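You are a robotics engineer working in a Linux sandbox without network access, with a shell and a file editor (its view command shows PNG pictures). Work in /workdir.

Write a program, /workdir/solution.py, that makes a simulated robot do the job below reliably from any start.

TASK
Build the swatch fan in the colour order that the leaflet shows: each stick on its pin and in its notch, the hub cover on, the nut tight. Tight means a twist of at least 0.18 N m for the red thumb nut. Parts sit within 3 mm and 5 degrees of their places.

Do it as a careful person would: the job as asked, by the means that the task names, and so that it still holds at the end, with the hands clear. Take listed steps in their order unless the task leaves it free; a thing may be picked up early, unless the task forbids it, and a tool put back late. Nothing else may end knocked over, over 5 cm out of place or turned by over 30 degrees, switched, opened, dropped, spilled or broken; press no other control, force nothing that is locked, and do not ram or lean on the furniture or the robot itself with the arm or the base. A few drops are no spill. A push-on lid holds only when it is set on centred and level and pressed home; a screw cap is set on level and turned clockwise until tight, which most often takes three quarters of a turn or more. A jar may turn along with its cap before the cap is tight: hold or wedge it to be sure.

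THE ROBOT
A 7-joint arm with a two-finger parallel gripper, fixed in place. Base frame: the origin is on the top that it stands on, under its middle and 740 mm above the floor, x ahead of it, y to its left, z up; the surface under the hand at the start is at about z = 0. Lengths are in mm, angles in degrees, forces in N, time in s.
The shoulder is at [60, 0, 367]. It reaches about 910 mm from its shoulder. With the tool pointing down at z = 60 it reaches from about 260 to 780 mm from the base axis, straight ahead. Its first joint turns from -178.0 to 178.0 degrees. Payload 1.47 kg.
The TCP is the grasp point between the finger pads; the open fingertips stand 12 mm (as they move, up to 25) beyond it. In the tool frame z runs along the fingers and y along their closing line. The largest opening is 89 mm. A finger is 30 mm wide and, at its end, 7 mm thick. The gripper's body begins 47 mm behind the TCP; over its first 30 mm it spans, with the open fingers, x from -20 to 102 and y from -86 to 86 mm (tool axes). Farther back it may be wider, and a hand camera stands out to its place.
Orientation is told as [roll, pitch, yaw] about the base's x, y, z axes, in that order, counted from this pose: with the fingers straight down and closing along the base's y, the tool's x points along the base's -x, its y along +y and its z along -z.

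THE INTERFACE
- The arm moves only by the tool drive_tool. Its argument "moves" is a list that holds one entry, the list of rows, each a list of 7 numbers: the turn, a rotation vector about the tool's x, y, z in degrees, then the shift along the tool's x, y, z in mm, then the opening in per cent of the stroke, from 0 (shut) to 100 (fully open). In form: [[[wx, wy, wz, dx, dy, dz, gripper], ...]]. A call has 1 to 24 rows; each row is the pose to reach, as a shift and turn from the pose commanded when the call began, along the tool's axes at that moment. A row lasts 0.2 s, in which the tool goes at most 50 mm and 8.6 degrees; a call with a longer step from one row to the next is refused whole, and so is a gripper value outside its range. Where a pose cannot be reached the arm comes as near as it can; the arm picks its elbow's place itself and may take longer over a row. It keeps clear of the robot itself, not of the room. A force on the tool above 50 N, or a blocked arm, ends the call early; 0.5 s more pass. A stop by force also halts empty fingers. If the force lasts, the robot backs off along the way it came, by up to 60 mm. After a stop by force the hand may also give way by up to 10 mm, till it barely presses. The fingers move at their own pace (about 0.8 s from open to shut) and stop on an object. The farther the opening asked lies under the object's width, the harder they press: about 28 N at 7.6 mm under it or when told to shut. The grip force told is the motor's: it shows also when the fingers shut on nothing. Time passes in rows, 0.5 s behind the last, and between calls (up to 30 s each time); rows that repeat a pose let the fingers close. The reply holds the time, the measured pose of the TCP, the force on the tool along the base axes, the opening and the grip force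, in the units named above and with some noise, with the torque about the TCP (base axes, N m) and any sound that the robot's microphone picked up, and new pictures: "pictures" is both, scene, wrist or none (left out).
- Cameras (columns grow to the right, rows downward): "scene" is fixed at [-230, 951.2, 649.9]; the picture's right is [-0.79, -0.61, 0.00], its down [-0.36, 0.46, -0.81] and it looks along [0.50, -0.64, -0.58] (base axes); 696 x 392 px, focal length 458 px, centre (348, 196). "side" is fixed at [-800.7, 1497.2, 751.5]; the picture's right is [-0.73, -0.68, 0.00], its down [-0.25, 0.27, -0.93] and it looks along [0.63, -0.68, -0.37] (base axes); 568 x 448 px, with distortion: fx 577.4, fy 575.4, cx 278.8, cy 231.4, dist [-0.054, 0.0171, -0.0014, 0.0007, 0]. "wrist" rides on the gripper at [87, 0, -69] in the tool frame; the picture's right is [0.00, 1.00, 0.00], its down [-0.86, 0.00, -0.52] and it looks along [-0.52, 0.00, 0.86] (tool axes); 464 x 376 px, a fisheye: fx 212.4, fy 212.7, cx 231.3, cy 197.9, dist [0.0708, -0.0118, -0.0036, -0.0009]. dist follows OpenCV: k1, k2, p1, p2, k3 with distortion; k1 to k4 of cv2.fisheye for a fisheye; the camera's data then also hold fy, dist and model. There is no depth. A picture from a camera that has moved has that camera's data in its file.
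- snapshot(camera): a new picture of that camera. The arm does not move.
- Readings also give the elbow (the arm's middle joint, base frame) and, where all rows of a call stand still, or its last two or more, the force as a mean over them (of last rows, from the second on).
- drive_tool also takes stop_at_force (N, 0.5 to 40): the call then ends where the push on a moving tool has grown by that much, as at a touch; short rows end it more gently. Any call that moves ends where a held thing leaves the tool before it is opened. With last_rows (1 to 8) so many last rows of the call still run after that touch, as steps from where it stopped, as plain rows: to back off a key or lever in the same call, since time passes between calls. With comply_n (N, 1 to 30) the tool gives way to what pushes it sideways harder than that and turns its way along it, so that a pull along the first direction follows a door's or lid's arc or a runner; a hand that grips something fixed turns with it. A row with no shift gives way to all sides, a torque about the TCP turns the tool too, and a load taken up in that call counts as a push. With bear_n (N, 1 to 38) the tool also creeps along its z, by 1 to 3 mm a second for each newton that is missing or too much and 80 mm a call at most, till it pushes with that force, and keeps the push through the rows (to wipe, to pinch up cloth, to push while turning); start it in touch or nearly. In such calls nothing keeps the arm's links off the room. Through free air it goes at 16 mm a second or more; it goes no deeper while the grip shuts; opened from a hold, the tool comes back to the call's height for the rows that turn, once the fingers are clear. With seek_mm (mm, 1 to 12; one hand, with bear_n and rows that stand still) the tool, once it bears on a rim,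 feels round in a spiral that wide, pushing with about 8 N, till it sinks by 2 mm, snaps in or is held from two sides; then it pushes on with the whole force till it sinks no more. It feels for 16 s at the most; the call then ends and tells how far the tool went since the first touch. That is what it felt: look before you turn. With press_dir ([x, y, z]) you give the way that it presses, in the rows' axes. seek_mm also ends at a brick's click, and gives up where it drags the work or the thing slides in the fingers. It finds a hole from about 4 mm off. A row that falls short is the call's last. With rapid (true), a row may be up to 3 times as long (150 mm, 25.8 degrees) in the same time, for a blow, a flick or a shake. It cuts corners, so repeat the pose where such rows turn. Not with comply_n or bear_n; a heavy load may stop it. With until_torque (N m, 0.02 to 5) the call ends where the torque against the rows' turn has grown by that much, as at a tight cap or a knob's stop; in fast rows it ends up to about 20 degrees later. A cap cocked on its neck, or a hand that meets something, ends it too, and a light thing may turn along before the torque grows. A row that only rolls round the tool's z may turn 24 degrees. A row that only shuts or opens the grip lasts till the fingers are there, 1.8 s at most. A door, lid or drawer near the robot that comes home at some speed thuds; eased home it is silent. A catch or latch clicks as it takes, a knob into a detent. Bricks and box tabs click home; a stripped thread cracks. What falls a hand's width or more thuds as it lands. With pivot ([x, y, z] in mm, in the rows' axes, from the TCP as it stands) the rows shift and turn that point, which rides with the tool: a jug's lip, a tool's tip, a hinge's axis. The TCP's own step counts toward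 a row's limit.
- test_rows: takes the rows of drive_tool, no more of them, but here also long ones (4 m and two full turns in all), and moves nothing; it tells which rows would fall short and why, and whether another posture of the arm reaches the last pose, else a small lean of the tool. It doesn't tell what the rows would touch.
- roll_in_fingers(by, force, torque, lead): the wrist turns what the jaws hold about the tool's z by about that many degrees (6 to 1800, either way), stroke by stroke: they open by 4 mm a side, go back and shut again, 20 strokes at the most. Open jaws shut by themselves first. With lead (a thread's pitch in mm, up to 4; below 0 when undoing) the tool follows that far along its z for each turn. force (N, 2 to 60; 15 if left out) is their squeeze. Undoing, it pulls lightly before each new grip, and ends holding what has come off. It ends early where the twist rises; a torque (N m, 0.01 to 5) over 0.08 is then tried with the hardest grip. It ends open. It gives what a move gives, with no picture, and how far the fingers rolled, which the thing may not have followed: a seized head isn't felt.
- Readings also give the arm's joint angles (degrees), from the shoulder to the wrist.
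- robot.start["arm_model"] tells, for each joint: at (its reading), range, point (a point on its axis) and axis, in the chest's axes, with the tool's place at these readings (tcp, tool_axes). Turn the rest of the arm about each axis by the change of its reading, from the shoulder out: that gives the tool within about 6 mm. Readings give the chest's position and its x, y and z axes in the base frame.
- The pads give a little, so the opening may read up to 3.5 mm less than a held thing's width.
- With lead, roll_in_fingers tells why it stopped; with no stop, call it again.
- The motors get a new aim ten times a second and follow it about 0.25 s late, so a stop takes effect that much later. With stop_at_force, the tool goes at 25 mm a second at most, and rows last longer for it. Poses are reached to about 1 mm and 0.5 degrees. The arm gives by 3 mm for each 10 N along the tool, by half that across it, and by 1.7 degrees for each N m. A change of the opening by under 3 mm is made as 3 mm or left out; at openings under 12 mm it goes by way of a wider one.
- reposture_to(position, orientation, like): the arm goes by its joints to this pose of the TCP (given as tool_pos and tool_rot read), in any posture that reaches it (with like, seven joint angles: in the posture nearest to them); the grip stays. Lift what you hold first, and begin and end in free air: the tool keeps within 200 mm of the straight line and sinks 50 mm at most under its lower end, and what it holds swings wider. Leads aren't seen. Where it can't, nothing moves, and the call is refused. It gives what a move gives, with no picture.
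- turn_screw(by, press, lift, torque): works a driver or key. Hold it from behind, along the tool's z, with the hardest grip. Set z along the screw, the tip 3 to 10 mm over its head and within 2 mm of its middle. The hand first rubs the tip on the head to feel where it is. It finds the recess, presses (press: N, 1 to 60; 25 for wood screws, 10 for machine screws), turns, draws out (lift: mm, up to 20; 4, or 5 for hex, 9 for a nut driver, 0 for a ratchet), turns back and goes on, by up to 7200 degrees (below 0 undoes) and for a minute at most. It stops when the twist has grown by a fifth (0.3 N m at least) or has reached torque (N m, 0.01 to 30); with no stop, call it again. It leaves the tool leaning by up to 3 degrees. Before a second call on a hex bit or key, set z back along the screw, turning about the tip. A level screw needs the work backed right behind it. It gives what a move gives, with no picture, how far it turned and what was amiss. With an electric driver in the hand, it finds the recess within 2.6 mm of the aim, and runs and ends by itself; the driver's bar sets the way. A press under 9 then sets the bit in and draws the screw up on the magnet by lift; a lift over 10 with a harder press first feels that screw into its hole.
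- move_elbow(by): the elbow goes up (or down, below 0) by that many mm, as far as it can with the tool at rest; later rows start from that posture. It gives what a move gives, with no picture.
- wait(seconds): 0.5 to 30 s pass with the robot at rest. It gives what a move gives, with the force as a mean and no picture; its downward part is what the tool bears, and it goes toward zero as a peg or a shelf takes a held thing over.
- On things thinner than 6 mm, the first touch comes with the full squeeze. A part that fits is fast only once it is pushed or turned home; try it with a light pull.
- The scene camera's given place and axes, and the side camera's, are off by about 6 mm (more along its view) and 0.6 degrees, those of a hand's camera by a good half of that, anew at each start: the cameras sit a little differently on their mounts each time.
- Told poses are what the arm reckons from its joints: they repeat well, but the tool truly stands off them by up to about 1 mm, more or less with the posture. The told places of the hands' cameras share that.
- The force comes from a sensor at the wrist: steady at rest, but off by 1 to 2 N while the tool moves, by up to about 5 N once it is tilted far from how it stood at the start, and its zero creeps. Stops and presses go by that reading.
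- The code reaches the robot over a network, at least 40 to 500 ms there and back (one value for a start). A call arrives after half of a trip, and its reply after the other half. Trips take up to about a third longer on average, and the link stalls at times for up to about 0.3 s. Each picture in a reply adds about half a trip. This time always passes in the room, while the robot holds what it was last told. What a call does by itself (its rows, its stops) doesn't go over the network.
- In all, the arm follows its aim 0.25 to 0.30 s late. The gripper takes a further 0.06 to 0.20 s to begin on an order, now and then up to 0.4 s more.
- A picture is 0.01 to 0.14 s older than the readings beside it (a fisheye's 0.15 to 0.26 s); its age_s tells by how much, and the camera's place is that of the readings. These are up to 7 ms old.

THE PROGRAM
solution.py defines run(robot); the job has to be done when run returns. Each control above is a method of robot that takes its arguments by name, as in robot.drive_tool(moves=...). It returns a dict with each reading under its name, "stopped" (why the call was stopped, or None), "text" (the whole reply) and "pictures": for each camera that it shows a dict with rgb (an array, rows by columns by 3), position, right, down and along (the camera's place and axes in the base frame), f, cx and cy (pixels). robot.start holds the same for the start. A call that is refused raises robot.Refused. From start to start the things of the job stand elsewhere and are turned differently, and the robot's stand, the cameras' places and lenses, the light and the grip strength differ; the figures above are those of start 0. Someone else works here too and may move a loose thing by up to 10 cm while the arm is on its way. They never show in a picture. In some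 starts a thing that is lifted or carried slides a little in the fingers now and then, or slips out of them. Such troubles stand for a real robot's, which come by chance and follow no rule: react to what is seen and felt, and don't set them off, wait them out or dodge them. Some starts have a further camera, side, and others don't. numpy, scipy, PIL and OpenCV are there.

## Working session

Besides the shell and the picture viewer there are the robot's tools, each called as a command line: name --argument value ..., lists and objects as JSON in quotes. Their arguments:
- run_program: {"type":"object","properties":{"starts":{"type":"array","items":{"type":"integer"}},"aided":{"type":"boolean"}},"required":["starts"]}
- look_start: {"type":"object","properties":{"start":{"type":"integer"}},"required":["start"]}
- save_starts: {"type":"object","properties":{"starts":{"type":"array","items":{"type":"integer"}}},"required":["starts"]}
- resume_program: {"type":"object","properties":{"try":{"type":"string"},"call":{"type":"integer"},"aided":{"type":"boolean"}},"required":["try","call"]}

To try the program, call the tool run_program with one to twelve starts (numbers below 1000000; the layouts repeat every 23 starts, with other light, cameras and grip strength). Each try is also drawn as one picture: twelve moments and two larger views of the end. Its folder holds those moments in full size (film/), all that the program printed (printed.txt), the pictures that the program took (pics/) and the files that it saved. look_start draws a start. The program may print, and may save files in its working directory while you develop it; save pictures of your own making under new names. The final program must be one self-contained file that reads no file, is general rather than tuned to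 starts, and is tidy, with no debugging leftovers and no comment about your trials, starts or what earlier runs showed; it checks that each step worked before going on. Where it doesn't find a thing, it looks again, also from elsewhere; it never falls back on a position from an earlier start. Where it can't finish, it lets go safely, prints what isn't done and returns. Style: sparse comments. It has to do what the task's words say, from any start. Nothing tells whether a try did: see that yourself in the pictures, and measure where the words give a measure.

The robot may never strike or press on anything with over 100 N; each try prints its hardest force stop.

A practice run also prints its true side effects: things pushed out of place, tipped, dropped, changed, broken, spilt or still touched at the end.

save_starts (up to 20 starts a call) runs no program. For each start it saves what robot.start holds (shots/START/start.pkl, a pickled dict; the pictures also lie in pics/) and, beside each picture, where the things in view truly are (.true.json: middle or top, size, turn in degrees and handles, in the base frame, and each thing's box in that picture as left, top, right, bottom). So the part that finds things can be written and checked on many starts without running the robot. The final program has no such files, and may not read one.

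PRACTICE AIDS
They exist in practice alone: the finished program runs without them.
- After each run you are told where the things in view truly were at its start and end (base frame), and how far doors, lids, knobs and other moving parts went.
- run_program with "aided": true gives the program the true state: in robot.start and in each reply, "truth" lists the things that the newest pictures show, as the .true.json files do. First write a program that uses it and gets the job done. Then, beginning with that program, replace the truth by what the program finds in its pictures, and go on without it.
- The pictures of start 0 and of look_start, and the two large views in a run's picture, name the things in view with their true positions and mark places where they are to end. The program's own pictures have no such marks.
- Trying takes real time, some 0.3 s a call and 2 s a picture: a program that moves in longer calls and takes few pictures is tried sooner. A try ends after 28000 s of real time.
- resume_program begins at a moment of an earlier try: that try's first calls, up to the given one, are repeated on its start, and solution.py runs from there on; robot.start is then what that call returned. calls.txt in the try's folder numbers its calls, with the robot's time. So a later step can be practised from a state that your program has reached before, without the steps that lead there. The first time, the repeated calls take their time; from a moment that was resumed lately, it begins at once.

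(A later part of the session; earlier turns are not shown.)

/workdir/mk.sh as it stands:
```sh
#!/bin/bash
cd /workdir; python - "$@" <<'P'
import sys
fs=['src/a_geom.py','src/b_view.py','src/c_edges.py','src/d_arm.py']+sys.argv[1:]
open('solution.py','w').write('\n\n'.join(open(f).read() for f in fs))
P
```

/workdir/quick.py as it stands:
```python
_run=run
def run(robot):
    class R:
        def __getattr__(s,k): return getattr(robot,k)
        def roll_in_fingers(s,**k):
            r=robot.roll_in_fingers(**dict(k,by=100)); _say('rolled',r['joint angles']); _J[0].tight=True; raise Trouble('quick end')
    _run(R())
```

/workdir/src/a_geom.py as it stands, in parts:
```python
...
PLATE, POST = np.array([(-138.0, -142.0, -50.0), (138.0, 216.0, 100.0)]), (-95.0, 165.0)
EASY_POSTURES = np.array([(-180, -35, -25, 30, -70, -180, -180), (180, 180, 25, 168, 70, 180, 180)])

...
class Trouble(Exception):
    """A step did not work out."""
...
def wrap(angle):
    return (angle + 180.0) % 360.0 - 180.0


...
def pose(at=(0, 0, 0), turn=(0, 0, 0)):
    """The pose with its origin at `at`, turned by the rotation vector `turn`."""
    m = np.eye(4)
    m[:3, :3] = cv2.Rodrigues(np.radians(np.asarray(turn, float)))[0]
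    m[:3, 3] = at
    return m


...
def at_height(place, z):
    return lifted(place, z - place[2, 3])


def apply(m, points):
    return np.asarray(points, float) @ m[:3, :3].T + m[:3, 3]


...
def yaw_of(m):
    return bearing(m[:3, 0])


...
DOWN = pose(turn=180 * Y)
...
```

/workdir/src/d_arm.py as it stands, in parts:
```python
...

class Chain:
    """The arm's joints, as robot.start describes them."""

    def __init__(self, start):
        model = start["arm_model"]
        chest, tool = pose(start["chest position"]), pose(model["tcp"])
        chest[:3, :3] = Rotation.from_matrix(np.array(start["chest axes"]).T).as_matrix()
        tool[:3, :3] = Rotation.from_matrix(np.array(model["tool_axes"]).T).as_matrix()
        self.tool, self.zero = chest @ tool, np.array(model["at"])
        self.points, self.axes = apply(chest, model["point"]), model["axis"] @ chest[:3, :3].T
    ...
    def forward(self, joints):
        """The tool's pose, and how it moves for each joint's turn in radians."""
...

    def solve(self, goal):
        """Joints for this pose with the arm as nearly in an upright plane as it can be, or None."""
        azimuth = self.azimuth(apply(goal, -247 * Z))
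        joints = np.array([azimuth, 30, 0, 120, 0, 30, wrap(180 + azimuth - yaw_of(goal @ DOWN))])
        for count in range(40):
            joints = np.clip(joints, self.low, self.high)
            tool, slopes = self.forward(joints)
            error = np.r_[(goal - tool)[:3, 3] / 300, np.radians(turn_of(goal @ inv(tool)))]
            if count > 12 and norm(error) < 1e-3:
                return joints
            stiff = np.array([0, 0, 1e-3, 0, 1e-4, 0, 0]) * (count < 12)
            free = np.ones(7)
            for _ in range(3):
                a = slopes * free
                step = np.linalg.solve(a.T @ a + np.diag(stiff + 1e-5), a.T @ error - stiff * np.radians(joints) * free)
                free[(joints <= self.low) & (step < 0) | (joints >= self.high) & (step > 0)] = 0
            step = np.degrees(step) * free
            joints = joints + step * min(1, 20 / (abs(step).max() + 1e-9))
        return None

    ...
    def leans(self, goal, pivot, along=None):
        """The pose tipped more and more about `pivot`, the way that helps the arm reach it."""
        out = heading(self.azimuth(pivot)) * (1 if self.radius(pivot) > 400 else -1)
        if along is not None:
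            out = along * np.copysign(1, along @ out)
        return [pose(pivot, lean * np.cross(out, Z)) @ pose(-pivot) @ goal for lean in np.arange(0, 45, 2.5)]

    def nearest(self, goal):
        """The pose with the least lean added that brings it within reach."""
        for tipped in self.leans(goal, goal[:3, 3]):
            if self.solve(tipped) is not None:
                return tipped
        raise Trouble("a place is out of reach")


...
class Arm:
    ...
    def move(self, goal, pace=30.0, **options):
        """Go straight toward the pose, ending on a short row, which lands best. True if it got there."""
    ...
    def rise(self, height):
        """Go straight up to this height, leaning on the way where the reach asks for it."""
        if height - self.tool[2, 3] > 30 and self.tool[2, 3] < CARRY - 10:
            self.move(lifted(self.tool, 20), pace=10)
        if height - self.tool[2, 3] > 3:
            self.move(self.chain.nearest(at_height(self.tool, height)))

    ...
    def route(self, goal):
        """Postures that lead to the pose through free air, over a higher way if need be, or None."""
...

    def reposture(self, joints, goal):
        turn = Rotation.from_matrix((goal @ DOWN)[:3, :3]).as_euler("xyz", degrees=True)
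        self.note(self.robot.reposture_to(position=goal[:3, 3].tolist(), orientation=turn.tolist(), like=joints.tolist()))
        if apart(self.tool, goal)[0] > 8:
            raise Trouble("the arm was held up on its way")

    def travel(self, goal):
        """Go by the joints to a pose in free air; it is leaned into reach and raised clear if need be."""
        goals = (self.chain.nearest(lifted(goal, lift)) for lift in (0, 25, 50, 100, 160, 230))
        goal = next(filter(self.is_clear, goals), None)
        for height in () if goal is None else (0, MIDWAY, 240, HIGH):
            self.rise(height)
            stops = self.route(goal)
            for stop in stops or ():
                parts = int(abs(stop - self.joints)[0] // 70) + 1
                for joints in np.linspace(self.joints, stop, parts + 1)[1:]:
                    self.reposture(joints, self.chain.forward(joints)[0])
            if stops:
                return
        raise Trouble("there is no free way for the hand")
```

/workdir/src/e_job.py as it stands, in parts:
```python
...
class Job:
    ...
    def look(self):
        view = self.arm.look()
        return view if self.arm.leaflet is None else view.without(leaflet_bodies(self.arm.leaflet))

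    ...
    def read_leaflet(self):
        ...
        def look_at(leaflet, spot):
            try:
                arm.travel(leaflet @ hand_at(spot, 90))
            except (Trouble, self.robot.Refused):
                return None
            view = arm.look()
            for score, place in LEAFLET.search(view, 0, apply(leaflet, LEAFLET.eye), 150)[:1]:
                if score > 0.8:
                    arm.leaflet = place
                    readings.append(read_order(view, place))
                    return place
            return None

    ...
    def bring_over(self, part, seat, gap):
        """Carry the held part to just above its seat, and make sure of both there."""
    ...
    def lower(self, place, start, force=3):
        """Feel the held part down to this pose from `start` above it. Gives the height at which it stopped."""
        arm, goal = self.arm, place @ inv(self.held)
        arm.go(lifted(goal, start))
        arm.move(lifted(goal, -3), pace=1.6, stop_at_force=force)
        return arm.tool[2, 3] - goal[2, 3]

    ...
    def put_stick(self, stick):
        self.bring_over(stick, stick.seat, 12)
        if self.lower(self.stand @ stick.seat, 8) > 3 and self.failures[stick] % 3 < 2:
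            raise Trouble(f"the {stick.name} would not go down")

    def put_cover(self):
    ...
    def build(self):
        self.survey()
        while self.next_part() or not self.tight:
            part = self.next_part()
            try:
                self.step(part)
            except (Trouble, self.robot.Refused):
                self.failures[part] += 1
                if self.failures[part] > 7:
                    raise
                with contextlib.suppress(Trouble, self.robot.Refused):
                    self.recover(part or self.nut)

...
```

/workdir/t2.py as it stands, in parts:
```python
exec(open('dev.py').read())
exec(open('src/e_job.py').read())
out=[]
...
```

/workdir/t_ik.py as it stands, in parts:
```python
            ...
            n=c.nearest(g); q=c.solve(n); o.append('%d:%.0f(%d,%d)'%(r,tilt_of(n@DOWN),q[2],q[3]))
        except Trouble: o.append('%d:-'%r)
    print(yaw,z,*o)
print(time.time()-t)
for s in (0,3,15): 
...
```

```bash
cd /workdir && python - <<'E'
p='src/d_arm.py'; s=open(p).read()
s=s.replace('''        azimuth = self.azimuth(apply(goal, -247 * Z))
        joints = np.array([azimuth, 30, 0, 120, 0, 30, wrap(180 + azimuth - yaw_of(goal @ DOWN))])
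''','''        joints = self.guess(goal)
''')
s=s.replace('''    def solve(self, goal):
''','''    def guess(self, goal):
        azimuth = self.azimuth(apply(goal, -247 * Z))
        return np.array([azimuth, 30, 0, 120, 0, 30, wrap(180 + azimuth - yaw_of(goal @ DOWN))])

    def solve(self, goal):
''')
s=s.replace('''        """The pose with the least lean added that brings it within reach."""
        for tipped in self.leans(goal, goal[:3, 3]):
''','''        """The pose with the least lean and turn added that bring it within reach."""
        for tipped in self.leans(unwound(goal, self.guess(goal), 165), goal[:3, 3]):
''')
s=s.replace('''class Chain:
''','''def unwound(tool, joints, limit):
    """The tool's pose, turned so that the last of these joints comes within the limit."""
    return tool @ pose(turn=(np.clip(joints[6], -limit, limit) - joints[6]) * Z)


class Chain:
''')
s=s.replace("self.move(self.chain.nearest(at_height(self.tool, height)))","self.move(self.chain.nearest(at_height(unwound(self.tool, self.joints, 150), height)))")
s=s.replace('''            stops = self.route(goal)
            for stop in stops or ():
                parts = int(abs(stop - self.joints)[0] // 70) + 1
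                for joints in np.linspace(self.joints, stop, parts + 1)[1:]:
                    self.reposture(joints, self.chain.forward(joints)[0])
            if stops:
                return
''','''            stops = self.route(goal)
            with contextlib.suppress(self.robot.Refused):
                for stop in stops or ():
                    parts = int(abs(stop - self.joints)[slice(None) if height else 0].max() // 70) + 1
                    for joints in np.linspace(self.joints, stop, parts + 1)[1:]:
                        self.reposture(joints)
                if stops:
                    return
''')
s=s.replace('''    def reposture(self, joints, goal):
''','''    def reposture(self, joints):
        goal = self.chain.forward(joints)[0]
''')
s=s.replace('''                    parts = int(abs(stop - self.joints)[slice(None) if height else 0].max() // 70) + 1
''','''                    turns = abs(stop - self.joints)
                    parts = int((turns.max() if height else turns[0]) // 70) + 1
''')
open(p,'w').write(s)
p='src/a_geom.py'; s=open(p).read()
s=s.replace("(-180, -35, -25, 30, -70, -180, -180), (180, 180, 25, 168, 70, 180, 180)","(-180, -35, -35, 30, -70, -180, -180), (180, 180, 35, 168, 70, 180, 180)")
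open(p,'w').write(s)
p='src/e_job.py'; s=open(p).read()
s=s.replace('''        self.bring_over(stick, stick.seat, 12)
        if self.lower(self.stand @ stick.seat, 8) > 3 and self.failures[stick] % 3 < 2:
            raise Trouble(f"the {stick.name} would not go down")
''','''        """Lower the stick onto its pin. Further attempts aim beside it, and the fourth lets it settle by itself."""
        attempt = self.failures[stick] % 4
        self.bring_over(stick, stick.seat, 12)
        if self.lower(self.stand @ stick.seat @ pose((0, -1, 1, 0)[attempt] * X), 8) > 3 and attempt < 3:
            raise Trouble(f"the {stick.name} would not go down")
''').replace("if self.failures[part] > 7:","if self.failures[part] > 11:")
s=s.replace('''            except (Trouble, self.robot.Refused):
                return None
            view = arm.look()''','''            except Trouble:
                return None
            view = arm.look()''').replace('''        except (Trouble, self.robot.Refused):
            return
        self.take_stock''','''        except Trouble:
            return
        self.take_stock''')
open(p,'w').write(s)
E
./mk.sh src/e_job.py tail.py quick.py && python -c "import ast;ast.parse(open('solution.py').read())"
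```

```text
(no output)
```

run_program --starts '[11,6,8,9,12,14,15,17,18,19,20,22]' --aided true

```text
start 11: the program ran to its end; ended at 724 s after 329 calls; force stops 0; side effects: none; picture: runs/022_start11/film.png
truly, at the start (base frame, mm): swatch stand middle [399.0, -319.0, 27.0], turned 178.0 degrees; blue swatch stick middle [734.0, -316.0, 17.0], turned -90.0 degrees; red swatch stick middle [700.0, -316.0, 17.0], turned -90.0 degrees; black swatch stick middle [666.0, -316.0, 17.0], turned -90.0 degrees; yellow swatch stick middle [632.0, -316.0, 17.0], turned -90.0 degrees; pink swatch stick middle [598.0, -316.0, 17.0], turned -90.0 degrees; hub cover middle [667.0, -198.0, 12.0], turned 180.0 degrees; green swatch stick middle [194.0, -327.0, 17.0], turned -90.0 degrees; brown swatch stick middle [160.0, -326.0, 17.0], turned -90.0 degrees; orange swatch stick middle [126.0, -326.0, 17.0], turned -90.0 degrees; purple swatch stick middle [92.0, -326.0, 17.0], turned -90.0 degrees; teal swatch stick middle [58.0, -326.0, 17.0], turned -90.0 degrees; red thumb nut middle [70.0, -205.0, 11.0], turned 168.0 degrees; swatch fan leaflet middle [225.0, -551.0, 133.0], turned 173.0 degrees; grey swatch tray middle [126.0, -283.0, 9.0], turned 180.0 degrees
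truly, at the end (base frame, mm): swatch stand middle [399.0, -319.0, 27.0], turned -178.0 degrees; blue swatch stick middle [385.0, -385.0, 25.0], turned -97.0 degrees; red swatch stick middle [498.0, -296.0, 25.0], turned -6.0 degrees; black swatch stick middle [298.0, -304.0, 25.0], turned -169.0 degrees; yellow swatch stick middle [472.0, -353.0, 25.0], turned -42.0 degrees; pink swatch stick middle [329.0, -359.0, 25.0], turned -133.0 degrees; hub cover middle [397.0, -285.0, 34.0], turned -89.0 degrees; green swatch stick middle [446.0, -373.0, 25.0], turned -61.0 degrees; brown swatch stick middle [309.0, -334.0, 25.0], turned -151.0 degrees; orange swatch stick middle [489.0, -327.0, 25.0], turned -25.0 degrees; purple swatch stick middle [355.0, -376.0, 25.0], turned -115.0 degrees; teal swatch stick middle [417.0, -384.0, 25.0], turned -79.0 degrees; red thumb nut middle [397.0, -285.0, 55.0], turned -59.0 degrees; white swatch tray middle [666.0, -273.0, 9.0], turned 180.0 degrees; grey swatch tray middle [126.0, -283.0, 9.0], turned 180.0 degrees; swatch fan leaflet middle [225.0, -551.0, 133.0], turned 173.0 degrees
!! t=540.1 install: the red stick would not go down
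!! t=629.7 pick: the thumb nut is not where it was
!! t=705.5 tighten: quick end
The fan is built and the nut is tight.

start 6: the program ran to its end; ended at 525 s after 277 calls; force stops 0; side effects: none; picture: runs/022_start6/film.png
truly, at the start (base frame, mm): swatch stand middle [432.0, 114.0, 27.0], turned -139.0 degrees; blue swatch stick middle [740.0, 290.0, 17.0], turned -53.0 degrees; red swatch stick middle [713.0, 269.0, 17.0], turned -53.0 degrees; black swatch stick middle [686.0, 248.0, 17.0], turned -53.0 degrees; yellow swatch stick middle [659.0, 228.0, 17.0], turned -53.0 degrees; pink swatch stick middle [632.0, 207.0, 17.0], turned -53.0 degrees; hub cover middle [614.0, 342.0, 12.0], turned -143.0 degrees; green swatch stick middle [353.0, -90.0, 17.0], turned -43.0 degrees; brown swatch stick middle [330.0, -115.0, 17.0], turned -43.0 degrees; orange swatch stick middle [306.0, -140.0, 17.0], turned -43.0 degrees; purple swatch stick middle [283.0, -165.0, 17.0], turned -43.0 degrees; teal swatch stick middle [260.0, -189.0, 17.0], turned -43.0 degrees; red thumb nut middle [241.0, -38.0, 11.0], turned 70.0 degrees; swatch fan leaflet middle [601.0, -189.0, 133.0], turned -136.0 degrees; grey swatch tray middle [275.0, -110.0, 9.0], turned -133.0 degrees; white swatch tray middle [659.0, 283.0, 9.0], turned -143.0 degrees
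truly, at the end (base frame, mm): swatch stand middle [432.0, 115.0, 27.0], turned -139.0 degrees; blue swatch stick middle [464.0, 55.0, 25.0], turned -58.0 degrees; red swatch stick middle [494.0, 195.0, 25.0], turned 33.0 degrees; black swatch stick middle [345.0, 63.0, 25.0], turned -130.0 degrees; yellow swatch stick middle [510.0, 135.0, 25.0], turned -3.0 degrees; pink swatch stick middle [403.0, 40.0, 25.0], turned -94.0 degrees; hub cover middle [409.0, 140.0, 34.0], turned -63.0 degrees; green swatch stick middle [503.0, 103.0, 25.0], turned -22.0 degrees; brown swatch stick middle [372.0, 46.0, 25.0], turned -112.0 degrees; orange swatch stick middle [507.0, 166.0, 25.0], turned 14.0 degrees; purple swatch stick middle [435.0, 42.0, 25.0], turned -75.0 degrees; teal swatch stick middle [487.0, 76.0, 25.0], turned -40.0 degrees; red thumb nut middle [409.0, 140.0, 55.0], turned 1.0 degrees; white swatch tray middle [659.0, 283.0, 9.0], turned -143.0 degrees; grey swatch tray middle [275.0, -110.0, 9.0], turned -133.0 degrees; swatch fan leaflet middle [601.0, -189.0, 133.0], turned -136.0 degrees
!! t=507.8 tighten: quick end
The fan is built and the nut is tight.

start 8: the program ran to its end; ended at 679 s after 384 calls; force stops 0; side effects: none; picture: runs/022_start8/film.png
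truly, at the start (base frame, mm): swatch stand middle [174.0, 369.0, 27.0], turned 11.0 degrees; blue swatch stick middle [338.0, 673.0, 17.0], turned -3.0 degrees; red swatch stick middle [336.0, 639.0, 17.0], turned -3.0 degrees; black swatch stick middle [334.0, 605.0, 17.0], turned -3.0 degrees; yellow swatch stick middle [332.0, 571.0, 17.0], turned -3.0 degrees; pink swatch stick middle [330.0, 537.0, 17.0], turned -3.0 degrees; hub cover middle [216.0, 612.0, 12.0], turned -93.0 degrees; green swatch stick middle [315.0, 163.0, 17.0], turned 6.0 degrees; brown swatch stick middle [318.0, 130.0, 17.0], turned 6.0 degrees; orange swatch stick middle [321.0, 96.0, 17.0], turned 6.0 degrees; purple swatch stick middle [325.0, 62.0, 17.0], turned 6.0 degrees; teal swatch stick middle [328.0, 28.0, 17.0], turned 6.0 degrees; red thumb nut middle [218.0, 129.0, 11.0], turned -24.0 degrees; white swatch tray middle [291.0, 607.0, 9.0], turned -93.0 degrees
truly, at the end (base frame, mm): swatch stand middle [171.0, 369.0, 27.0], turned 14.0 degrees; blue swatch stick middle [171.0, 436.0, 25.0], turned 95.0 degrees; red swatch stick middle [79.0, 327.0, 25.0], turned -175.0 degrees; black swatch stick middle [273.0, 375.0, 25.0], turned 23.0 degrees; yellow swatch stick middle [93.0, 387.0, 25.0], turned 149.0 degrees; pink swatch stick middle [232.0, 422.0, 25.0], turned 59.0 degrees; hub cover middle [180.0, 336.0, 34.0], turned 140.0 degrees; green swatch stick middle [113.0, 411.0, 25.0], turned 131.0 degrees; brown swatch stick middle [256.0, 402.0, 25.0], turned 41.0 degrees; orange swatch stick middle [81.0, 358.0, 25.0], turned 167.0 degrees; purple swatch stick middle [202.0, 434.0, 25.0], turned 77.0 degrees; teal swatch stick middle [140.0, 428.0, 25.0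], turned 113.0 degrees; red thumb nut middle [180.0, 336.0, 55.0], turned -104.0 degrees; grey swatch tray middle [278.0, 91.0, 9.0], turned -84.0 degrees; white swatch tray middle [291.0, 607.0, 9.0], turned -93.0 degrees; swatch fan leaflet middle [561.0, 175.0, 133.0], turned -84.0 degrees
truly, parts that move: pink mailer front wall turns from 90 (shut) to 0 (open) degrees: 0 at the start, 0 to 0 on the way, 0 at the end
!! t=531.9 install: the red stick would not go down
!! t=541.9 install: the red stick would not go down
!! t=552.0 install: the red stick would not go down
!! t=663.5 tighten: quick end
The fan is built and the nut is tight.

start 9: the program ran to its end; ended at 524 s after 275 calls; force stops 0; side effects: none; picture: runs/022_start9/film.png
truly, at the start (base frame, mm): swatch stand middle [416.0, 145.0, 27.0], turned -40.0 degrees; blue swatch stick middle [748.0, 283.0, 17.0], turned -52.0 degrees; red swatch stick middle [721.0, 262.0, 17.0], turned -52.0 degrees; black swatch stick middle [695.0, 241.0, 17.0], turned -52.0 degrees; yellow swatch stick middle [668.0, 220.0, 17.0], turned -52.0 degrees; pink swatch stick middle [641.0, 199.0, 17.0], turned -52.0 degrees; hub cover middle [622.0, 334.0, 12.0], turned -142.0 degrees; green swatch stick middle [350.0, -87.0, 17.0], turned -32.0 degrees; brown swatch stick middle [332.0, -116.0, 17.0], turned -32.0 degrees; orange swatch stick middle [314.0, -145.0, 17.0], turned -32.0 degrees; purple swatch stick middle [296.0, -173.0, 17.0], turned -32.0 degrees; teal swatch stick middle [278.0, -202.0, 17.0], turned -32.0 degrees; red thumb nut middle [214.0, -82.0, 11.0], turned -122.0 degrees; grey swatch tray middle [277.0, -121.0, 9.0], turned -122.0 degrees
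truly, at the end (base frame, mm): swatch stand middle [416.0, 145.0, 27.0], turned -39.0 degrees; blue swatch stick middle [470.0, 185.0, 25.0], turned 42.0 degrees; red swatch stick middle [327.0, 193.0, 25.0], turned 132.0 degrees; black swatch stick middle [482.0, 67.0, 25.0], turned -30.0 degrees; yellow swatch stick middle [384.0, 219.0, 25.0], turned 96.0 degrees; pink swatch stick middle [495.0, 128.0, 25.0], turned 6.0 degrees; hub cover middle [395.0, 118.0, 34.0], turned 38.0 degrees; green swatch stick middle [416.0, 217.0, 25.0], turned 78.0 degrees; brown swatch stick middle [493.0, 97.0, 25.0], turned -12.0 degrees; orange swatch stick middle [354.0, 211.0, 25.0], turned 113.0 degrees; purple swatch stick middle [488.0, 158.0, 25.0], turned 23.0 degrees; teal swatch stick middle [445.0, 205.0, 25.0], turned 60.0 degrees; red thumb nut middle [394.0, 118.0, 55.0], turned -176.0 degrees; grey swatch tray middle [278.0, -121.0, 9.0], turned -122.0 degrees; swatch fan leaflet middle [582.0, -224.0, 133.0], turned -134.0 degrees; white swatch tray middle [668.0, 275.0, 9.0], turned -142.0 degrees
!! t=507.4 tighten: quick end
The fan is built and the nut is tight.

start 12: the program ran to its end; ended at 548 s after 277 calls; force stops 0; side effects: none; picture: runs/022_start12/film.png
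truly, at the start (base frame, mm): swatch stand middle [231.0, 359.0, 27.0], turned -85.0 degrees; blue swatch stick middle [335.0, 691.0, 17.0], turned 3.0 degrees; red swatch stick middle [336.0, 657.0, 17.0], turned 3.0 degrees; black swatch stick middle [338.0, 624.0, 17.0], turned 3.0 degrees; yellow swatch stick middle [340.0, 590.0, 17.0], turned 3.0 degrees; pink swatch stick middle [341.0, 556.0, 17.0], turned 3.0 degrees; hub cover middle [220.0, 618.0, 12.0], turned -87.0 degrees; green swatch stick middle [337.0, 145.0, 17.0], turned -10.0 degrees; brown swatch stick middle [331.0, 112.0, 17.0], turned -10.0 degrees; orange swatch stick middle [325.0, 78.0, 17.0], turned -10.0 degrees; purple swatch stick middle [319.0, 45.0, 17.0], turned -10.0 degrees; teal swatch stick middle [312.0, 11.0, 17.0], turned -10.0 degrees; red thumb nut middle [238.0, 143.0, 11.0], turned -5.0 degrees
truly, at the end (base frame, mm): swatch stand middle [231.0, 359.0, 27.0], turned -85.0 degrees; blue swatch stick middle [297.0, 350.0, 25.0], turned -3.0 degrees; red swatch stick middle [202.0, 457.0, 25.0], turned 86.0 degrees; black swatch stick middle [221.0, 258.0, 25.0], turned -76.0 degrees; yellow swatch stick middle [260.0, 434.0, 25.0], turned 50.0 degrees; pink swatch stick middle [275.0, 291.0, 25.0], turned -39.0 degrees; hub cover middle [196.0, 356.0, 34.0], turned 4.0 degrees; green swatch stick middle [281.0, 410.0, 25.0], turned 32.0 degrees; brown swatch stick middle [251.0, 270.0, 25.0], turned -57.0 degrees; orange swatch stick middle [233.0, 450.0, 25.0], turned 69.0 degrees; purple swatch stick middle [291.0, 319.0, 25.0], turned -21.0 degrees; teal swatch stick middle [294.0, 381.0, 25.0], turned 14.0 degrees; red thumb nut middle [196.0, 356.0, 55.0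], turned -90.0 degrees; grey swatch tray middle [282.0, 86.0, 9.0], turned -100.0 degrees; white swatch tray middle [295.0, 621.0, 9.0], turned -87.0 degrees; swatch fan leaflet middle [575.0, 215.0, 133.0], turned -91.0 degrees
!! t=530.3 tighten: quick end
The fan is built and the nut is tight.

start 14: the program ran to its end; ended at 2 s after 1 calls; force stops 0; side effects: none; picture: runs/022_start14/film.png
truly, at the start (base frame, mm): swatch stand middle [391.0, 199.0, 27.0], turned -55.0 degrees; blue swatch stick middle [752.0, 351.0, 17.0], turned -50.0 degrees; red swatch stick middle [726.0, 329.0, 17.0], turned -50.0 degrees; black swatch stick middle [700.0, 307.0, 17.0], turned -50.0 degrees; yellow swatch stick middle [674.0, 285.0, 17.0], turned -50.0 degrees; pink swatch stick middle [648.0, 263.0, 17.0], turned -50.0 degrees; hub cover middle [624.0, 397.0, 12.0], turned -140.0 degrees; green swatch stick middle [365.0, -11.0, 17.0], turned -42.0 degrees; brown swatch stick middle [343.0, -36.0, 17.0], turned -42.0 degrees; orange swatch stick middle [320.0, -61.0, 17.0], turned -42.0 degrees; purple swatch stick middle [297.0, -86.0, 17.0], turned -42.0 degrees; teal swatch stick middle [274.0, -111.0, 17.0], turned -42.0 degrees; red thumb nut middle [290.0, 48.0, 11.0], turned 139.0 degrees; swatch fan leaflet middle [500.0, -183.0, 133.0], turned -137.0 degrees; grey swatch tray middle [288.0, -32.0, 9.0], turned -132.0 degrees
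truly, at the end (base frame, mm): swatch stand middle [391.0, 199.0, 27.0], turned -55.0 degrees; blue swatch stick middle [752.0, 351.0, 17.0], turned -50.0 degrees; red swatch stick middle [726.0, 329.0, 17.0], turned -50.0 degrees; black swatch stick middle [700.0, 307.0, 17.0], turned -50.0 degrees; yellow swatch stick middle [674.0, 285.0, 17.0], turned -50.0 degrees; pink swatch stick middle [648.0, 263.0, 17.0], turned -50.0 degrees; hub cover middle [624.0, 397.0, 12.0], turned -140.0 degrees; green swatch stick middle [365.0, -11.0, 17.0], turned -42.0 degrees; brown swatch stick middle [343.0, -36.0, 17.0], turned -42.0 degrees; orange swatch stick middle [320.0, -61.0, 17.0], turned -42.0 degrees; purple swatch stick middle [297.0, -86.0, 17.0], turned -42.0 degrees; teal swatch stick middle [274.0, -111.0, 17.0], turned -42.0 degrees; red thumb nut middle [290.0, 48.0, 11.0], turned 139.0 degrees; swatch fan leaflet middle [500.0, -183.0, 133.0], turned -137.0 degrees; grey swatch tray middle [288.0, -32.0, 9.0], turned -132.0 degrees
!! t=1.5 travel: there is no free way for the hand
Stopped because there is no free way for the hand. Not done: the red stick is not in place; the orange stick is not in place; the yellow stick is not in place; the green stick is not in place; the teal stick is not in place; the blue stick is not in place; the purple stick is not in place; the pink stick is not in place; the brown stick is not in place; the black stick is not in place; the hub cover is not in place; the thumb nut is not in place; the nut is not tight.

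start 15: the program ran to its end; ended at 505 s after 301 calls; force stops 0; side effects: none; picture: runs/022_start15/film.png
truly, at the start (base frame, mm): swatch stand middle [231.0, 351.0, 27.0], turned -95.0 degrees; blue swatch stick middle [330.0, 693.0, 17.0], turned 1.0 degrees; red swatch stick middle [331.0, 659.0, 17.0], turned 1.0 degrees; black swatch stick middle [332.0, 625.0, 17.0], turned 1.0 degrees; yellow swatch stick middle [332.0, 591.0, 17.0], turned 1.0 degrees; pink swatch stick middle [333.0, 557.0, 17.0], turned 1.0 degrees; hub cover middle [213.0, 623.0, 12.0], turned -89.0 degrees; green swatch stick middle [313.0, 153.0, 17.0], turned -1.0 degrees; brown swatch stick middle [312.0, 119.0, 17.0], turned -1.0 degrees; orange swatch stick middle [312.0, 85.0, 17.0], turned -1.0 degrees; purple swatch stick middle [312.0, 51.0, 17.0], turned -1.0 degrees; teal swatch stick middle [311.0, 17.0, 17.0], turned -1.0 degrees; red thumb nut middle [196.0, 139.0, 11.0], turned -110.0 degrees; grey swatch tray middle [269.0, 85.0, 9.0], turned -91.0 degrees; swatch fan leaflet middle [568.0, 178.0, 133.0], turned -93.0 degrees
truly, at the end (base frame, mm): swatch stand middle [231.0, 351.0, 27.0], turned -95.0 degrees; blue swatch stick middle [294.0, 330.0, 25.0], turned -14.0 degrees; red swatch stick middle [221.0, 453.0, 25.0], turned 76.0 degrees; black swatch stick middle [203.0, 254.0, 25.0], turned -86.0 degrees; yellow swatch stick middle [274.0, 420.0, 25.0], turned 40.0 degrees; pink swatch stick middle [261.0, 277.0, 25.0], turned -50.0 degrees; hub cover middle [197.0, 355.0, 34.0], turned -9.0 degrees; green swatch stick middle [290.0, 392.0, 25.0], turned 22.0 degrees; brown swatch stick middle [233.0, 260.0, 25.0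], turned -69.0 degrees; orange swatch stick middle [250.0, 441.0, 25.0], turned 58.0 degrees; purple swatch stick middle [282.0, 301.0, 25.0], turned -32.0 degrees; teal swatch stick middle [297.0, 361.0, 25.0], turned 3.0 degrees; red thumb nut middle [196.0, 355.0, 55.0], turned 173.0 degrees; grey swatch tray middle [269.0, 85.0, 9.0], turned -91.0 degrees; white swatch tray middle [288.0, 625.0, 9.0], turned -89.0 degrees; swatch fan leaflet middle [568.0, 178.0, 133.0], turned -93.0 degrees
!! t=337.7 install: the brown stick would not go down
!! t=347.9 install: the brown stick would not go down
!! t=359.2 install: the brown stick would not go down
!! t=489.2 tighten: quick end
The fan is built and the nut is tight.

start 17: the program ran to its end; ended at 496 s after 296 calls; force stops 0; side effects: none; picture: runs/022_start17/film.png
truly, at the start (base frame, mm): swatch stand middle [442.0, 55.0, 27.0], turned 142.0 degrees; blue swatch stick middle [700.0, 257.0, 17.0], turned -49.0 degrees; red swatch stick middle [675.0, 234.0, 17.0], turned -49.0 degrees; black swatch stick middle [649.0, 212.0, 17.0], turned -49.0 degrees; yellow swatch stick middle [623.0, 190.0, 17.0], turned -49.0 degrees; pink swatch stick middle [597.0, 168.0, 17.0], turned -49.0 degrees; hub cover middle [572.0, 302.0, 12.0], turned -139.0 degrees; green swatch stick middle [341.0, -117.0, 17.0], turned -54.0 degrees; brown swatch stick middle [314.0, -137.0, 17.0], turned -54.0 degrees; orange swatch stick middle [286.0, -157.0, 17.0], turned -54.0 degrees; purple swatch stick middle [259.0, -177.0, 17.0], turned -54.0 degrees; teal swatch stick middle [231.0, -196.0, 17.0], turned -54.0 degrees; red thumb nut middle [173.0, -118.0, 11.0], turned -67.0 degrees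; swatch fan leaflet middle [565.0, -223.0, 133.0], turned -141.0 degrees; grey swatch tray middle [261.0, -121.0, 9.0], turned -144.0 degrees; white swatch tray middle [620.0, 245.0, 9.0], turned -139.0 degrees
truly, at the end (base frame, mm): swatch stand middle [443.0, 55.0, 27.0], turned 142.0 degrees; blue swatch stick middle [390.0, 12.0, 25.0], turned -137.0 degrees; red swatch stick middle [534.0, 9.0, 25.0], turned -46.0 degrees; black swatch stick middle [375.0, 131.0, 25.0], turned 151.0 degrees; yellow swatch stick middle [477.0, -18.0, 25.0], turned -82.0 degrees; pink swatch stick middle [363.0, 68.0, 25.0], turned -172.0 degrees; hub cover middle [463.0, 82.0, 34.0], turned -137.0 degrees; green swatch stick middle [446.0, -17.0, 25.0], turned -100.0 degrees; brown swatch stick middle [364.0, 100.0, 25.0], turned 170.0 degrees; orange swatch stick middle [508.0, -10.0, 25.0], turned -64.0 degrees; purple swatch stick middle [372.0, 38.0, 25.0], turned -154.0 degrees; teal swatch stick middle [416.0, -7.0, 25.0], turned -118.0 degrees; red thumb nut middle [464.0, 82.0, 55.0], turned -167.0 degrees; white swatch tray middle [620.0, 245.0, 9.0], turned -139.0 degrees; swatch fan leaflet middle [565.0, -223.0, 133.0], turned -141.0 degrees; grey swatch tray middle [261.0, -122.0, 9.0], turned -144.0 degrees
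!! t=305.3 install: the pink stick would not go down
!! t=315.5 install: the pink stick would not go down
!! t=478.7 tighten: quick end
The fan is built and the nut is tight.

start 18: the program ran to its end; ended at 1372 s after 633 calls; force stops 0; side effects: none; picture: runs/022_start18/film.png
truly, at the start (base frame, mm): swatch stand middle [224.0, 353.0, 27.0], turned -84.0 degrees; blue swatch stick middle [341.0, 677.0, 17.0], turned -3.0 degrees; red swatch stick middle [339.0, 643.0, 17.0], turned -3.0 degrees; black swatch stick middle [337.0, 609.0, 17.0], turned -3.0 degrees; yellow swatch stick middle [335.0, 575.0, 17.0], turned -3.0 degrees; pink swatch stick middle [332.0, 541.0, 17.0], turned -3.0 degrees; hub cover middle [218.0, 616.0, 12.0], turned -93.0 degrees; green swatch stick middle [343.0, 163.0, 17.0], turned -2.0 degrees; brown swatch stick middle [342.0, 129.0, 17.0], turned -2.0 degrees; orange swatch stick middle [341.0, 95.0, 17.0], turned -2.0 degrees; purple swatch stick middle [339.0, 61.0, 17.0], turned -2.0 degrees; teal swatch stick middle [338.0, 27.0, 17.0], turned -2.0 degrees; red thumb nut middle [250.0, 127.0, 11.0], turned -101.0 degrees; swatch fan leaflet middle [557.0, 203.0, 133.0], turned -91.0 degrees; grey swatch tray middle [297.0, 96.0, 9.0], turned -92.0 degrees
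truly, at the end (base frame, mm): swatch stand middle [225.0, 350.0, 27.0], turned -84.0 degrees; blue swatch stick middle [292.0, 342.0, 25.0], turned -3.0 degrees; red swatch stick middle [195.0, 447.0, 25.0], turned 88.0 degrees; black swatch stick middle [218.0, 249.0, 25.0], turned -75.0 degrees; yellow swatch stick middle [254.0, 426.0, 25.0], turned 52.0 degrees; pink swatch stick middle [270.0, 283.0, 25.0], turned -39.0 degrees; hub cover middle [191.0, 347.0, 34.0], turned -65.0 degrees; green swatch stick middle [275.0, 402.0, 25.0], turned 33.0 degrees; brown swatch stick middle [246.0, 262.0, 25.0], turned -56.0 degrees; orange swatch stick middle [226.0, 441.0, 25.0], turned 70.0 degrees; purple swatch stick middle [286.0, 310.0, 25.0], turned -21.0 degrees; teal swatch stick middle [288.0, 374.0, 25.0], turned 15.0 degrees; red thumb nut middle [191.0, 346.0, 55.0], turned -166.0 degrees; grey swatch tray middle [297.0, 96.0, 9.0], turned -92.0 degrees; white swatch tray middle [293.0, 611.0, 9.0], turned -93.0 degrees; swatch fan leaflet middle [557.0, 203.0, 133.0], turned -91.0 degrees
!! t=402.6 pick: the brown stick did not stay where it was seen
!! t=461.9 pick: the brown stick did not stay where it was seen
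!! t=521.2 pick: the brown stick did not stay where it was seen
!! t=580.9 pick: the brown stick did not stay where it was seen
!! t=640.9 pick: the brown stick did not stay where it was seen
!! t=700.6 pick: the brown stick did not stay where it was seen
!! t=761.5 pick: the brown stick did not stay where it was seen
!! t=823.6 pick: the brown stick did not stay where it was seen
!! t=885.9 pick: the brown stick did not stay where it was seen
!! t=956.9 install: the brown stick would not go down
!! t=967.1 lower: the hand was held up on its way
!! t=1354.5 tighten: quick end
The fan is built and the nut is tight.

start 19: the program ran to its end; ended at 1036 s after 565 calls; force stops 0; side effects: none; picture: runs/022_start19/film.png
truly, at the start (base frame, mm): swatch stand middle [176.0, 401.0, 27.0], turned 24.0 degrees; blue swatch stick middle [320.0, 737.0, 17.0], turned -1.0 degrees; red swatch stick middle [319.0, 703.0, 17.0], turned -1.0 degrees; black swatch stick middle [318.0, 669.0, 17.0], turned -1.0 degrees; yellow swatch stick middle [318.0, 635.0, 17.0], turned -1.0 degrees; pink swatch stick middle [317.0, 601.0, 17.0], turned -1.0 degrees; hub cover middle [200.0, 671.0, 12.0], turned -91.0 degrees; green swatch stick middle [319.0, 208.0, 17.0], turned -1.0 degrees; brown swatch stick middle [318.0, 174.0, 17.0], turned -1.0 degrees; orange swatch stick middle [318.0, 140.0, 17.0], turned -1.0 degrees; purple swatch stick middle [317.0, 106.0, 17.0], turned -1.0 degrees; teal swatch stick middle [317.0, 72.0, 17.0], turned -1.0 degrees; red thumb nut middle [224.0, 225.0, 11.0], turned 81.0 degrees; swatch fan leaflet middle [543.0, 277.0, 133.0], turned -91.0 degrees; grey swatch tray middle [275.0, 141.0, 9.0], turned -91.0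 degrees
truly, at the end (base frame, mm): swatch stand middle [176.0, 400.0, 27.0], turned 24.0 degrees; blue swatch stick middle [164.0, 467.0, 25.0], turned 105.0 degrees; red swatch stick middle [92.0, 343.0, 25.0], turned -165.0 degrees; black swatch stick middle [275.0, 424.0, 25.0], turned 33.0 degrees; yellow swatch stick middle [96.0, 405.0, 25.0], turned 159.0 degrees; pink swatch stick middle [226.0, 464.0, 25.0], turned 69.0 degrees; hub cover middle [190.0, 369.0, 34.0], turned -169.0 degrees; green swatch stick middle [111.0, 432.0, 25.0], turned 141.0 degrees; brown swatch stick middle [254.0, 448.0, 25.0], turned 51.0 degrees; orange swatch stick middle [89.0, 374.0, 25.0], turned 177.0 degrees; purple swatch stick middle [196.0, 470.0, 25.0], turned 87.0 degrees; teal swatch stick middle [135.0, 454.0, 25.0], turned 123.0 degrees; red thumb nut middle [190.0, 369.0, 55.0], turned -34.0 degrees; grey swatch tray middle [275.0, 141.0, 9.0], turned -91.0 degrees; swatch fan leaflet middle [543.0, 277.0, 133.0], turned -91.0 degrees; white swatch tray middle [275.0, 669.0, 9.0], turned -91.0 degrees
truly, parts that move: pink mailer front wall turns from 90 (shut) to 0 (open) degrees: 0 at the start, 0 to 0 on the way, 0 at the end
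!! t=524.9 pick: the fingers missed the blue stick
!! t=567.5 install: the blue stick would not go down
!! t=733.2 install: the stand is not to be seen
!! t=766.4 install: the stand is not to be seen
!! t=784.7 install: the stand is not to be seen
!! t=807.8 install: the stand is not to be seen
!! t=860.1 install: the stand is not to be seen
!! t=1019.5 tighten: quick end
The fan is built and the nut is tight.

start 20: the program ran to its end; ended at 3395 s after 1649 calls; force stops 0; side effects: none; picture: runs/022_start20/film.png
truly, at the start (base frame, mm): swatch stand middle [224.0, 360.0, 27.0], turned -92.0 degrees; blue swatch stick middle [337.0, 677.0, 17.0], turned 1.0 degrees; red swatch stick middle [338.0, 643.0, 17.0], turned 1.0 degrees; black swatch stick middle [338.0, 609.0, 17.0], turned 1.0 degrees; yellow swatch stick middle [339.0, 575.0, 17.0], turned 1.0 degrees; pink swatch stick middle [339.0, 541.0, 17.0], turned 1.0 degrees; hub cover middle [220.0, 606.0, 12.0], turned -89.0 degrees; green swatch stick middle [311.0, 139.0, 17.0], turned -1.0 degrees; brown swatch stick middle [311.0, 105.0, 17.0], turned -1.0 degrees; orange swatch stick middle [310.0, 71.0, 17.0], turned -1.0 degrees; purple swatch stick middle [309.0, 37.0, 17.0], turned -1.0 degrees; teal swatch stick middle [309.0, 4.0, 17.0], turned -1.0 degrees; red thumb nut middle [366.0, 208.0, 7.0], turned 12.0 degrees; swatch fan leaflet middle [540.0, 250.0, 133.0], turned -92.0 degrees; grey swatch tray middle [267.0, 72.0, 9.0], turned -91.0 degrees; white swatch tray middle [295.0, 608.0, 9.0], turned -89.0 degrees
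truly, at the end (base frame, mm): swatch stand middle [225.0, 361.0, 27.0], turned -91.0 degrees; blue swatch stick middle [290.0, 344.0, 25.0], turned -10.0 degrees; red swatch stick middle [208.0, 461.0, 25.0], turned 80.0 degrees; black swatch stick middle [205.0, 261.0, 25.0], turned -82.0 degrees; yellow swatch stick middle [263.0, 432.0, 25.0], turned 44.0 degrees; pink swatch stick middle [261.0, 288.0, 25.0], turned -46.0 degrees; hub cover middle [190.0, 361.0, 34.0], turned 0.0 degrees; green swatch stick middle [281.0, 406.0, 25.0], turned 26.0 degrees; brown swatch stick middle [235.0, 270.0, 25.0], turned -64.0 degrees; orange swatch stick middle [238.0, 451.0, 25.0], turned 62.0 degrees; purple swatch stick middle [280.0, 313.0, 25.0], turned -29.0 degrees; teal swatch stick middle [291.0, 376.0, 25.0], turned 8.0 degrees; red thumb nut middle [370.0, 194.0, 13.0], turned -3.0 degrees; white swatch tray middle [295.0, 608.0, 9.0], turned -89.0 degrees; grey swatch tray middle [267.0, 72.0, 9.0], turned -91.0 degrees
!! t=104.6 install: the red stick would not go down
!! t=353.3 lower: the hand was held up on its way
!! t=377.4 install: the brown stick is not in its seat
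!! t=432.2 install: the black stick would not go down
!! t=443.6 install: the black stick would not go down
!! t=531.0 pick: the thumb nut is out of reach
!! t=640.7 install: the stand is not to be seen
!! t=838.3 pick: the fingers missed the teal stick
!! t=899.7 pick: the fingers missed the blue stick
!! t=932.8 install: the blue stick would not go down
!! t=1038.2 install: the thumb nut has left the fingers
!! t=1125.8 pick: the fingers missed the teal stick
!! t=1208.6 inspect: the stand was not found
!! t=1257.4 pick: the fingers missed the blue stick
!! t=1457.0 pick: not found: thumb nut
!! t=1573.5 pick: not found: thumb nut
!! t=1692.4 pick: not found: thumb nut
!! t=1778.9 pick: the fingers missed the teal stick
!! t=1988.4 inspect: the stand was not found
!! t=2081.7 install: the hub cover has left the fingers
!! t=2236.9 pick: not found: thumb nut
!! t=2352.7 pick: not found: thumb nut
!! t=2469.2 pick: not found: thumb nut
!! t=2586.2 pick: not found: thumb nut
!! t=2704.6 pick: not found: thumb nut
!! t=2827.3 pick: not found: thumb nut
!! t=2904.6 pick: the fingers missed the teal stick
!! t=3130.7 inspect: the stand was not found
!! t=3162.1 install: the teal stick would not go down
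!! t=3172.4 install: the teal stick would not go down
!! t=3199.8 pick: the fingers missed the blue stick
!! t=3393.2 pick: not found: thumb nut
Stopped because not found: thumb nut. Not done: the thumb nut is not in place; the nut is not tight.

start 22: the program ran to its end; ended at 1588 s after 882 calls; force stops 0; side effects: none; picture: runs/022_start22/film.png
truly, at the start (base frame, mm): swatch stand middle [235.0, 407.0, 27.0], turned -97.0 degrees; blue swatch stick middle [334.0, 734.0, 17.0], turned -2.0 degrees; red swatch stick middle [332.0, 700.0, 17.0], turned -2.0 degrees; black swatch stick middle [331.0, 666.0, 17.0], turned -2.0 degrees; yellow swatch stick middle [330.0, 632.0, 17.0], turned -2.0 degrees; pink swatch stick middle [329.0, 598.0, 17.0], turned -2.0 degrees; hub cover middle [213.0, 670.0, 12.0], turned -92.0 degrees; green swatch stick middle [332.0, 200.0, 17.0], turned 5.0 degrees; brown swatch stick middle [334.0, 166.0, 17.0], turned 5.0 degrees; orange swatch stick middle [337.0, 132.0, 17.0], turned 5.0 degrees; purple swatch stick middle [340.0, 98.0, 17.0], turned 5.0 degrees; teal swatch stick middle [343.0, 65.0, 17.0], turned 5.0 degrees; red thumb nut middle [239.0, 198.0, 11.0], turned 23.0 degrees
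truly, at the end (base frame, mm): swatch stand middle [235.0, 407.0, 27.0], turned -97.0 degrees; blue swatch stick middle [298.0, 384.0, 25.0], turned -16.0 degrees; red swatch stick middle [228.0, 508.0, 25.0], turned 74.0 degrees; black swatch stick middle [332.0, 666.0, 17.0], turned -2.0 degrees; yellow swatch stick middle [280.0, 474.0, 25.0], turned 38.0 degrees; pink swatch stick middle [263.0, 332.0, 25.0], turned -52.0 degrees; hub cover middle [214.0, 669.0, 12.0], turned -91.0 degrees; green swatch stick middle [295.0, 446.0, 25.0], turned 20.0 degrees; brown swatch stick middle [235.0, 316.0, 25.0], turned -70.0 degrees; orange swatch stick middle [257.0, 496.0, 25.0], turned 56.0 degrees; purple swatch stick middle [284.0, 355.0, 25.0], turned -34.0 degrees; teal swatch stick middle [302.0, 415.0, 25.0], turned 2.0 degrees; red thumb nut middle [239.0, 198.0, 11.0], turned 23.0 degrees; white swatch tray middle [289.0, 667.0, 9.0], turned -91.0 degrees
truly, parts that move: pink mailer right inner wall turns from 90 (shut) to 0 (open) degrees: 0 at the start, 0 to 0 on the way, 0 at the end; pink mailer right outer wall turns from 90 (shut) to 0 (open) degrees: -0 at the start, -0 to -0 on the way, -0 at the end
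!! t=283.5 install: the blue stick would not go down
!! t=294.0 install: the blue stick would not go down
!! t=304.0 install: the blue stick would not go down
!! t=565.0 pick: not found: black stick
!! t=575.9 travel: there is no free way for the hand
!! t=657.3 pick: not found: black stick
!! t=660.9 travel: a place is out of reach
!! t=751.7 pick: not found: black stick
!! t=850.3 pick: not found: black stick
!! t=943.7 pick: not found: black stick
!! t=1064.0 pick: not found: black stick
!! t=1075.8 travel: there is no free way for the hand
!! t=1149.0 pick: not found: black stick
!! t=1152.8 travel: a place is out of reach
!! t=1240.3 pick: not found: black stick
!! t=1286.0 travel: there is no free way for the hand
!! t=1319.8 pick: not found: black stick
!! t=1333.6 travel: there is no free way for the hand
!! t=1403.3 pick: not found: black stick
!! t=1407.0 travel: a place is out of reach
!! t=1416.1 travel: there is no free way for the hand
!! t=1500.2 pick: not found: black stick
!! t=1511.9 travel: there is no free way for the hand
!! t=1585.6 pick: not found: black stick
Stopped because not found: black stick. Not done: the black stick is not in place; the hub cover is not in place; the thumb nut is not in place; the nut is not tight.
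```

```bash
cd /workdir; cat runs/022_start14/trace.txt | cut -c1-300; cat runs/022_start14/calls.txt; for r in 6 8 9 11 12 15 17 18 19 20 22; do echo -n "$r: "; grep ' lower ' runs/022_start$r/trace.txt | grep -v '!!' | awk '{printf "%s ",$5}'; echo; done
```

```text
   1.5 c2 p-1 !! travel Trouble there is no free way for the hand [510.2, -158.7, 320.4, 0.0, -0.1, 0.0] [58.6, 43.5, -96.7, 112.8, 44.4, 78.0, 127.9] [[372.2, 175.1, 320.0, -0.0, -0.0, -30.7]]
1 1.5 s drive_tool
6: -0.2 -0.2 0.2 0.3 0.2 0.3 -0.2 0.4 2.4 2.5 -2.8 0.5 -0.0 
8: 0.1 -0.4 -0.0 -0.4 -0.2 -0.3 -0.3 0.4 -0.3 -0.4 -2.7 0.5 4.0 6.0 8.9 8.2 -0.2 -2.4 0.1 5.3 
9: -0.4 1.8 1.2 0.9 -0.5 0.8 0.0 1.7 0.8 -0.6 -2.8 0.3 0.4 
11: 2.6 -0.5 -0.2 -0.7 1.9 -0.7 2.2 2.3 -0.3 0.1 9.4 1.1 -3.5 0.1 0.8 
12: 0.2 0.2 -0.1 -0.6 -0.2 2.1 2.4 0.2 -0.2 -0.1 -2.9 0.6 0.8 
15: 0.6 0.8 0.1 0.4 0.2 0.6 -0.4 2.9 4.8 4.1 5.0 0.9 0.6 -3.3 0.4 -0.1 
17: -0.6 -0.0 -0.1 1.6 0.2 -0.2 0.6 3.4 3.3 -0.4 -0.0 -0.2 -3.7 0.1 0.7 
18: 0.2 0.3 0.5 0.0 0.4 1.7 -0.1 0.2 7.3 6.2 -0.2 2.5 -3.1 2.8 -0.0 0.8 -4.1 0.6 -0.1 
19: 1.2 2.7 2.1 -0.1 -0.5 0.1 -0.1 1.9 -0.2 -0.1 -2.7 0.4 -0.6 3.0 1.9 -3.4 0.1 -0.2 -0.4 1.3 -0.1 -3.2 0.0 0.7 
20: 3.1 0.6 0.7 0.3 -0.1 -0.0 -0.3 0.0 0.5 2.8 0.5 3.3 3.1 0.2 -2.7 0.3 0.2 0.3 2.5 -3.1 0.1 -0.1 0.6 3.7 0.3 -2.3 0.3 4.4 2.5 0.0 -3.8 0.6 -0.0 0.4 0.3 -3.7 0.1 0.3 3.2 3.0 0.1 2.1 -2.8 0.2 
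22: 0.6 2.3 0.2 -0.3 -0.5 4.5 4.8 5.1 0.7 1.8 1.6 2.4 
```

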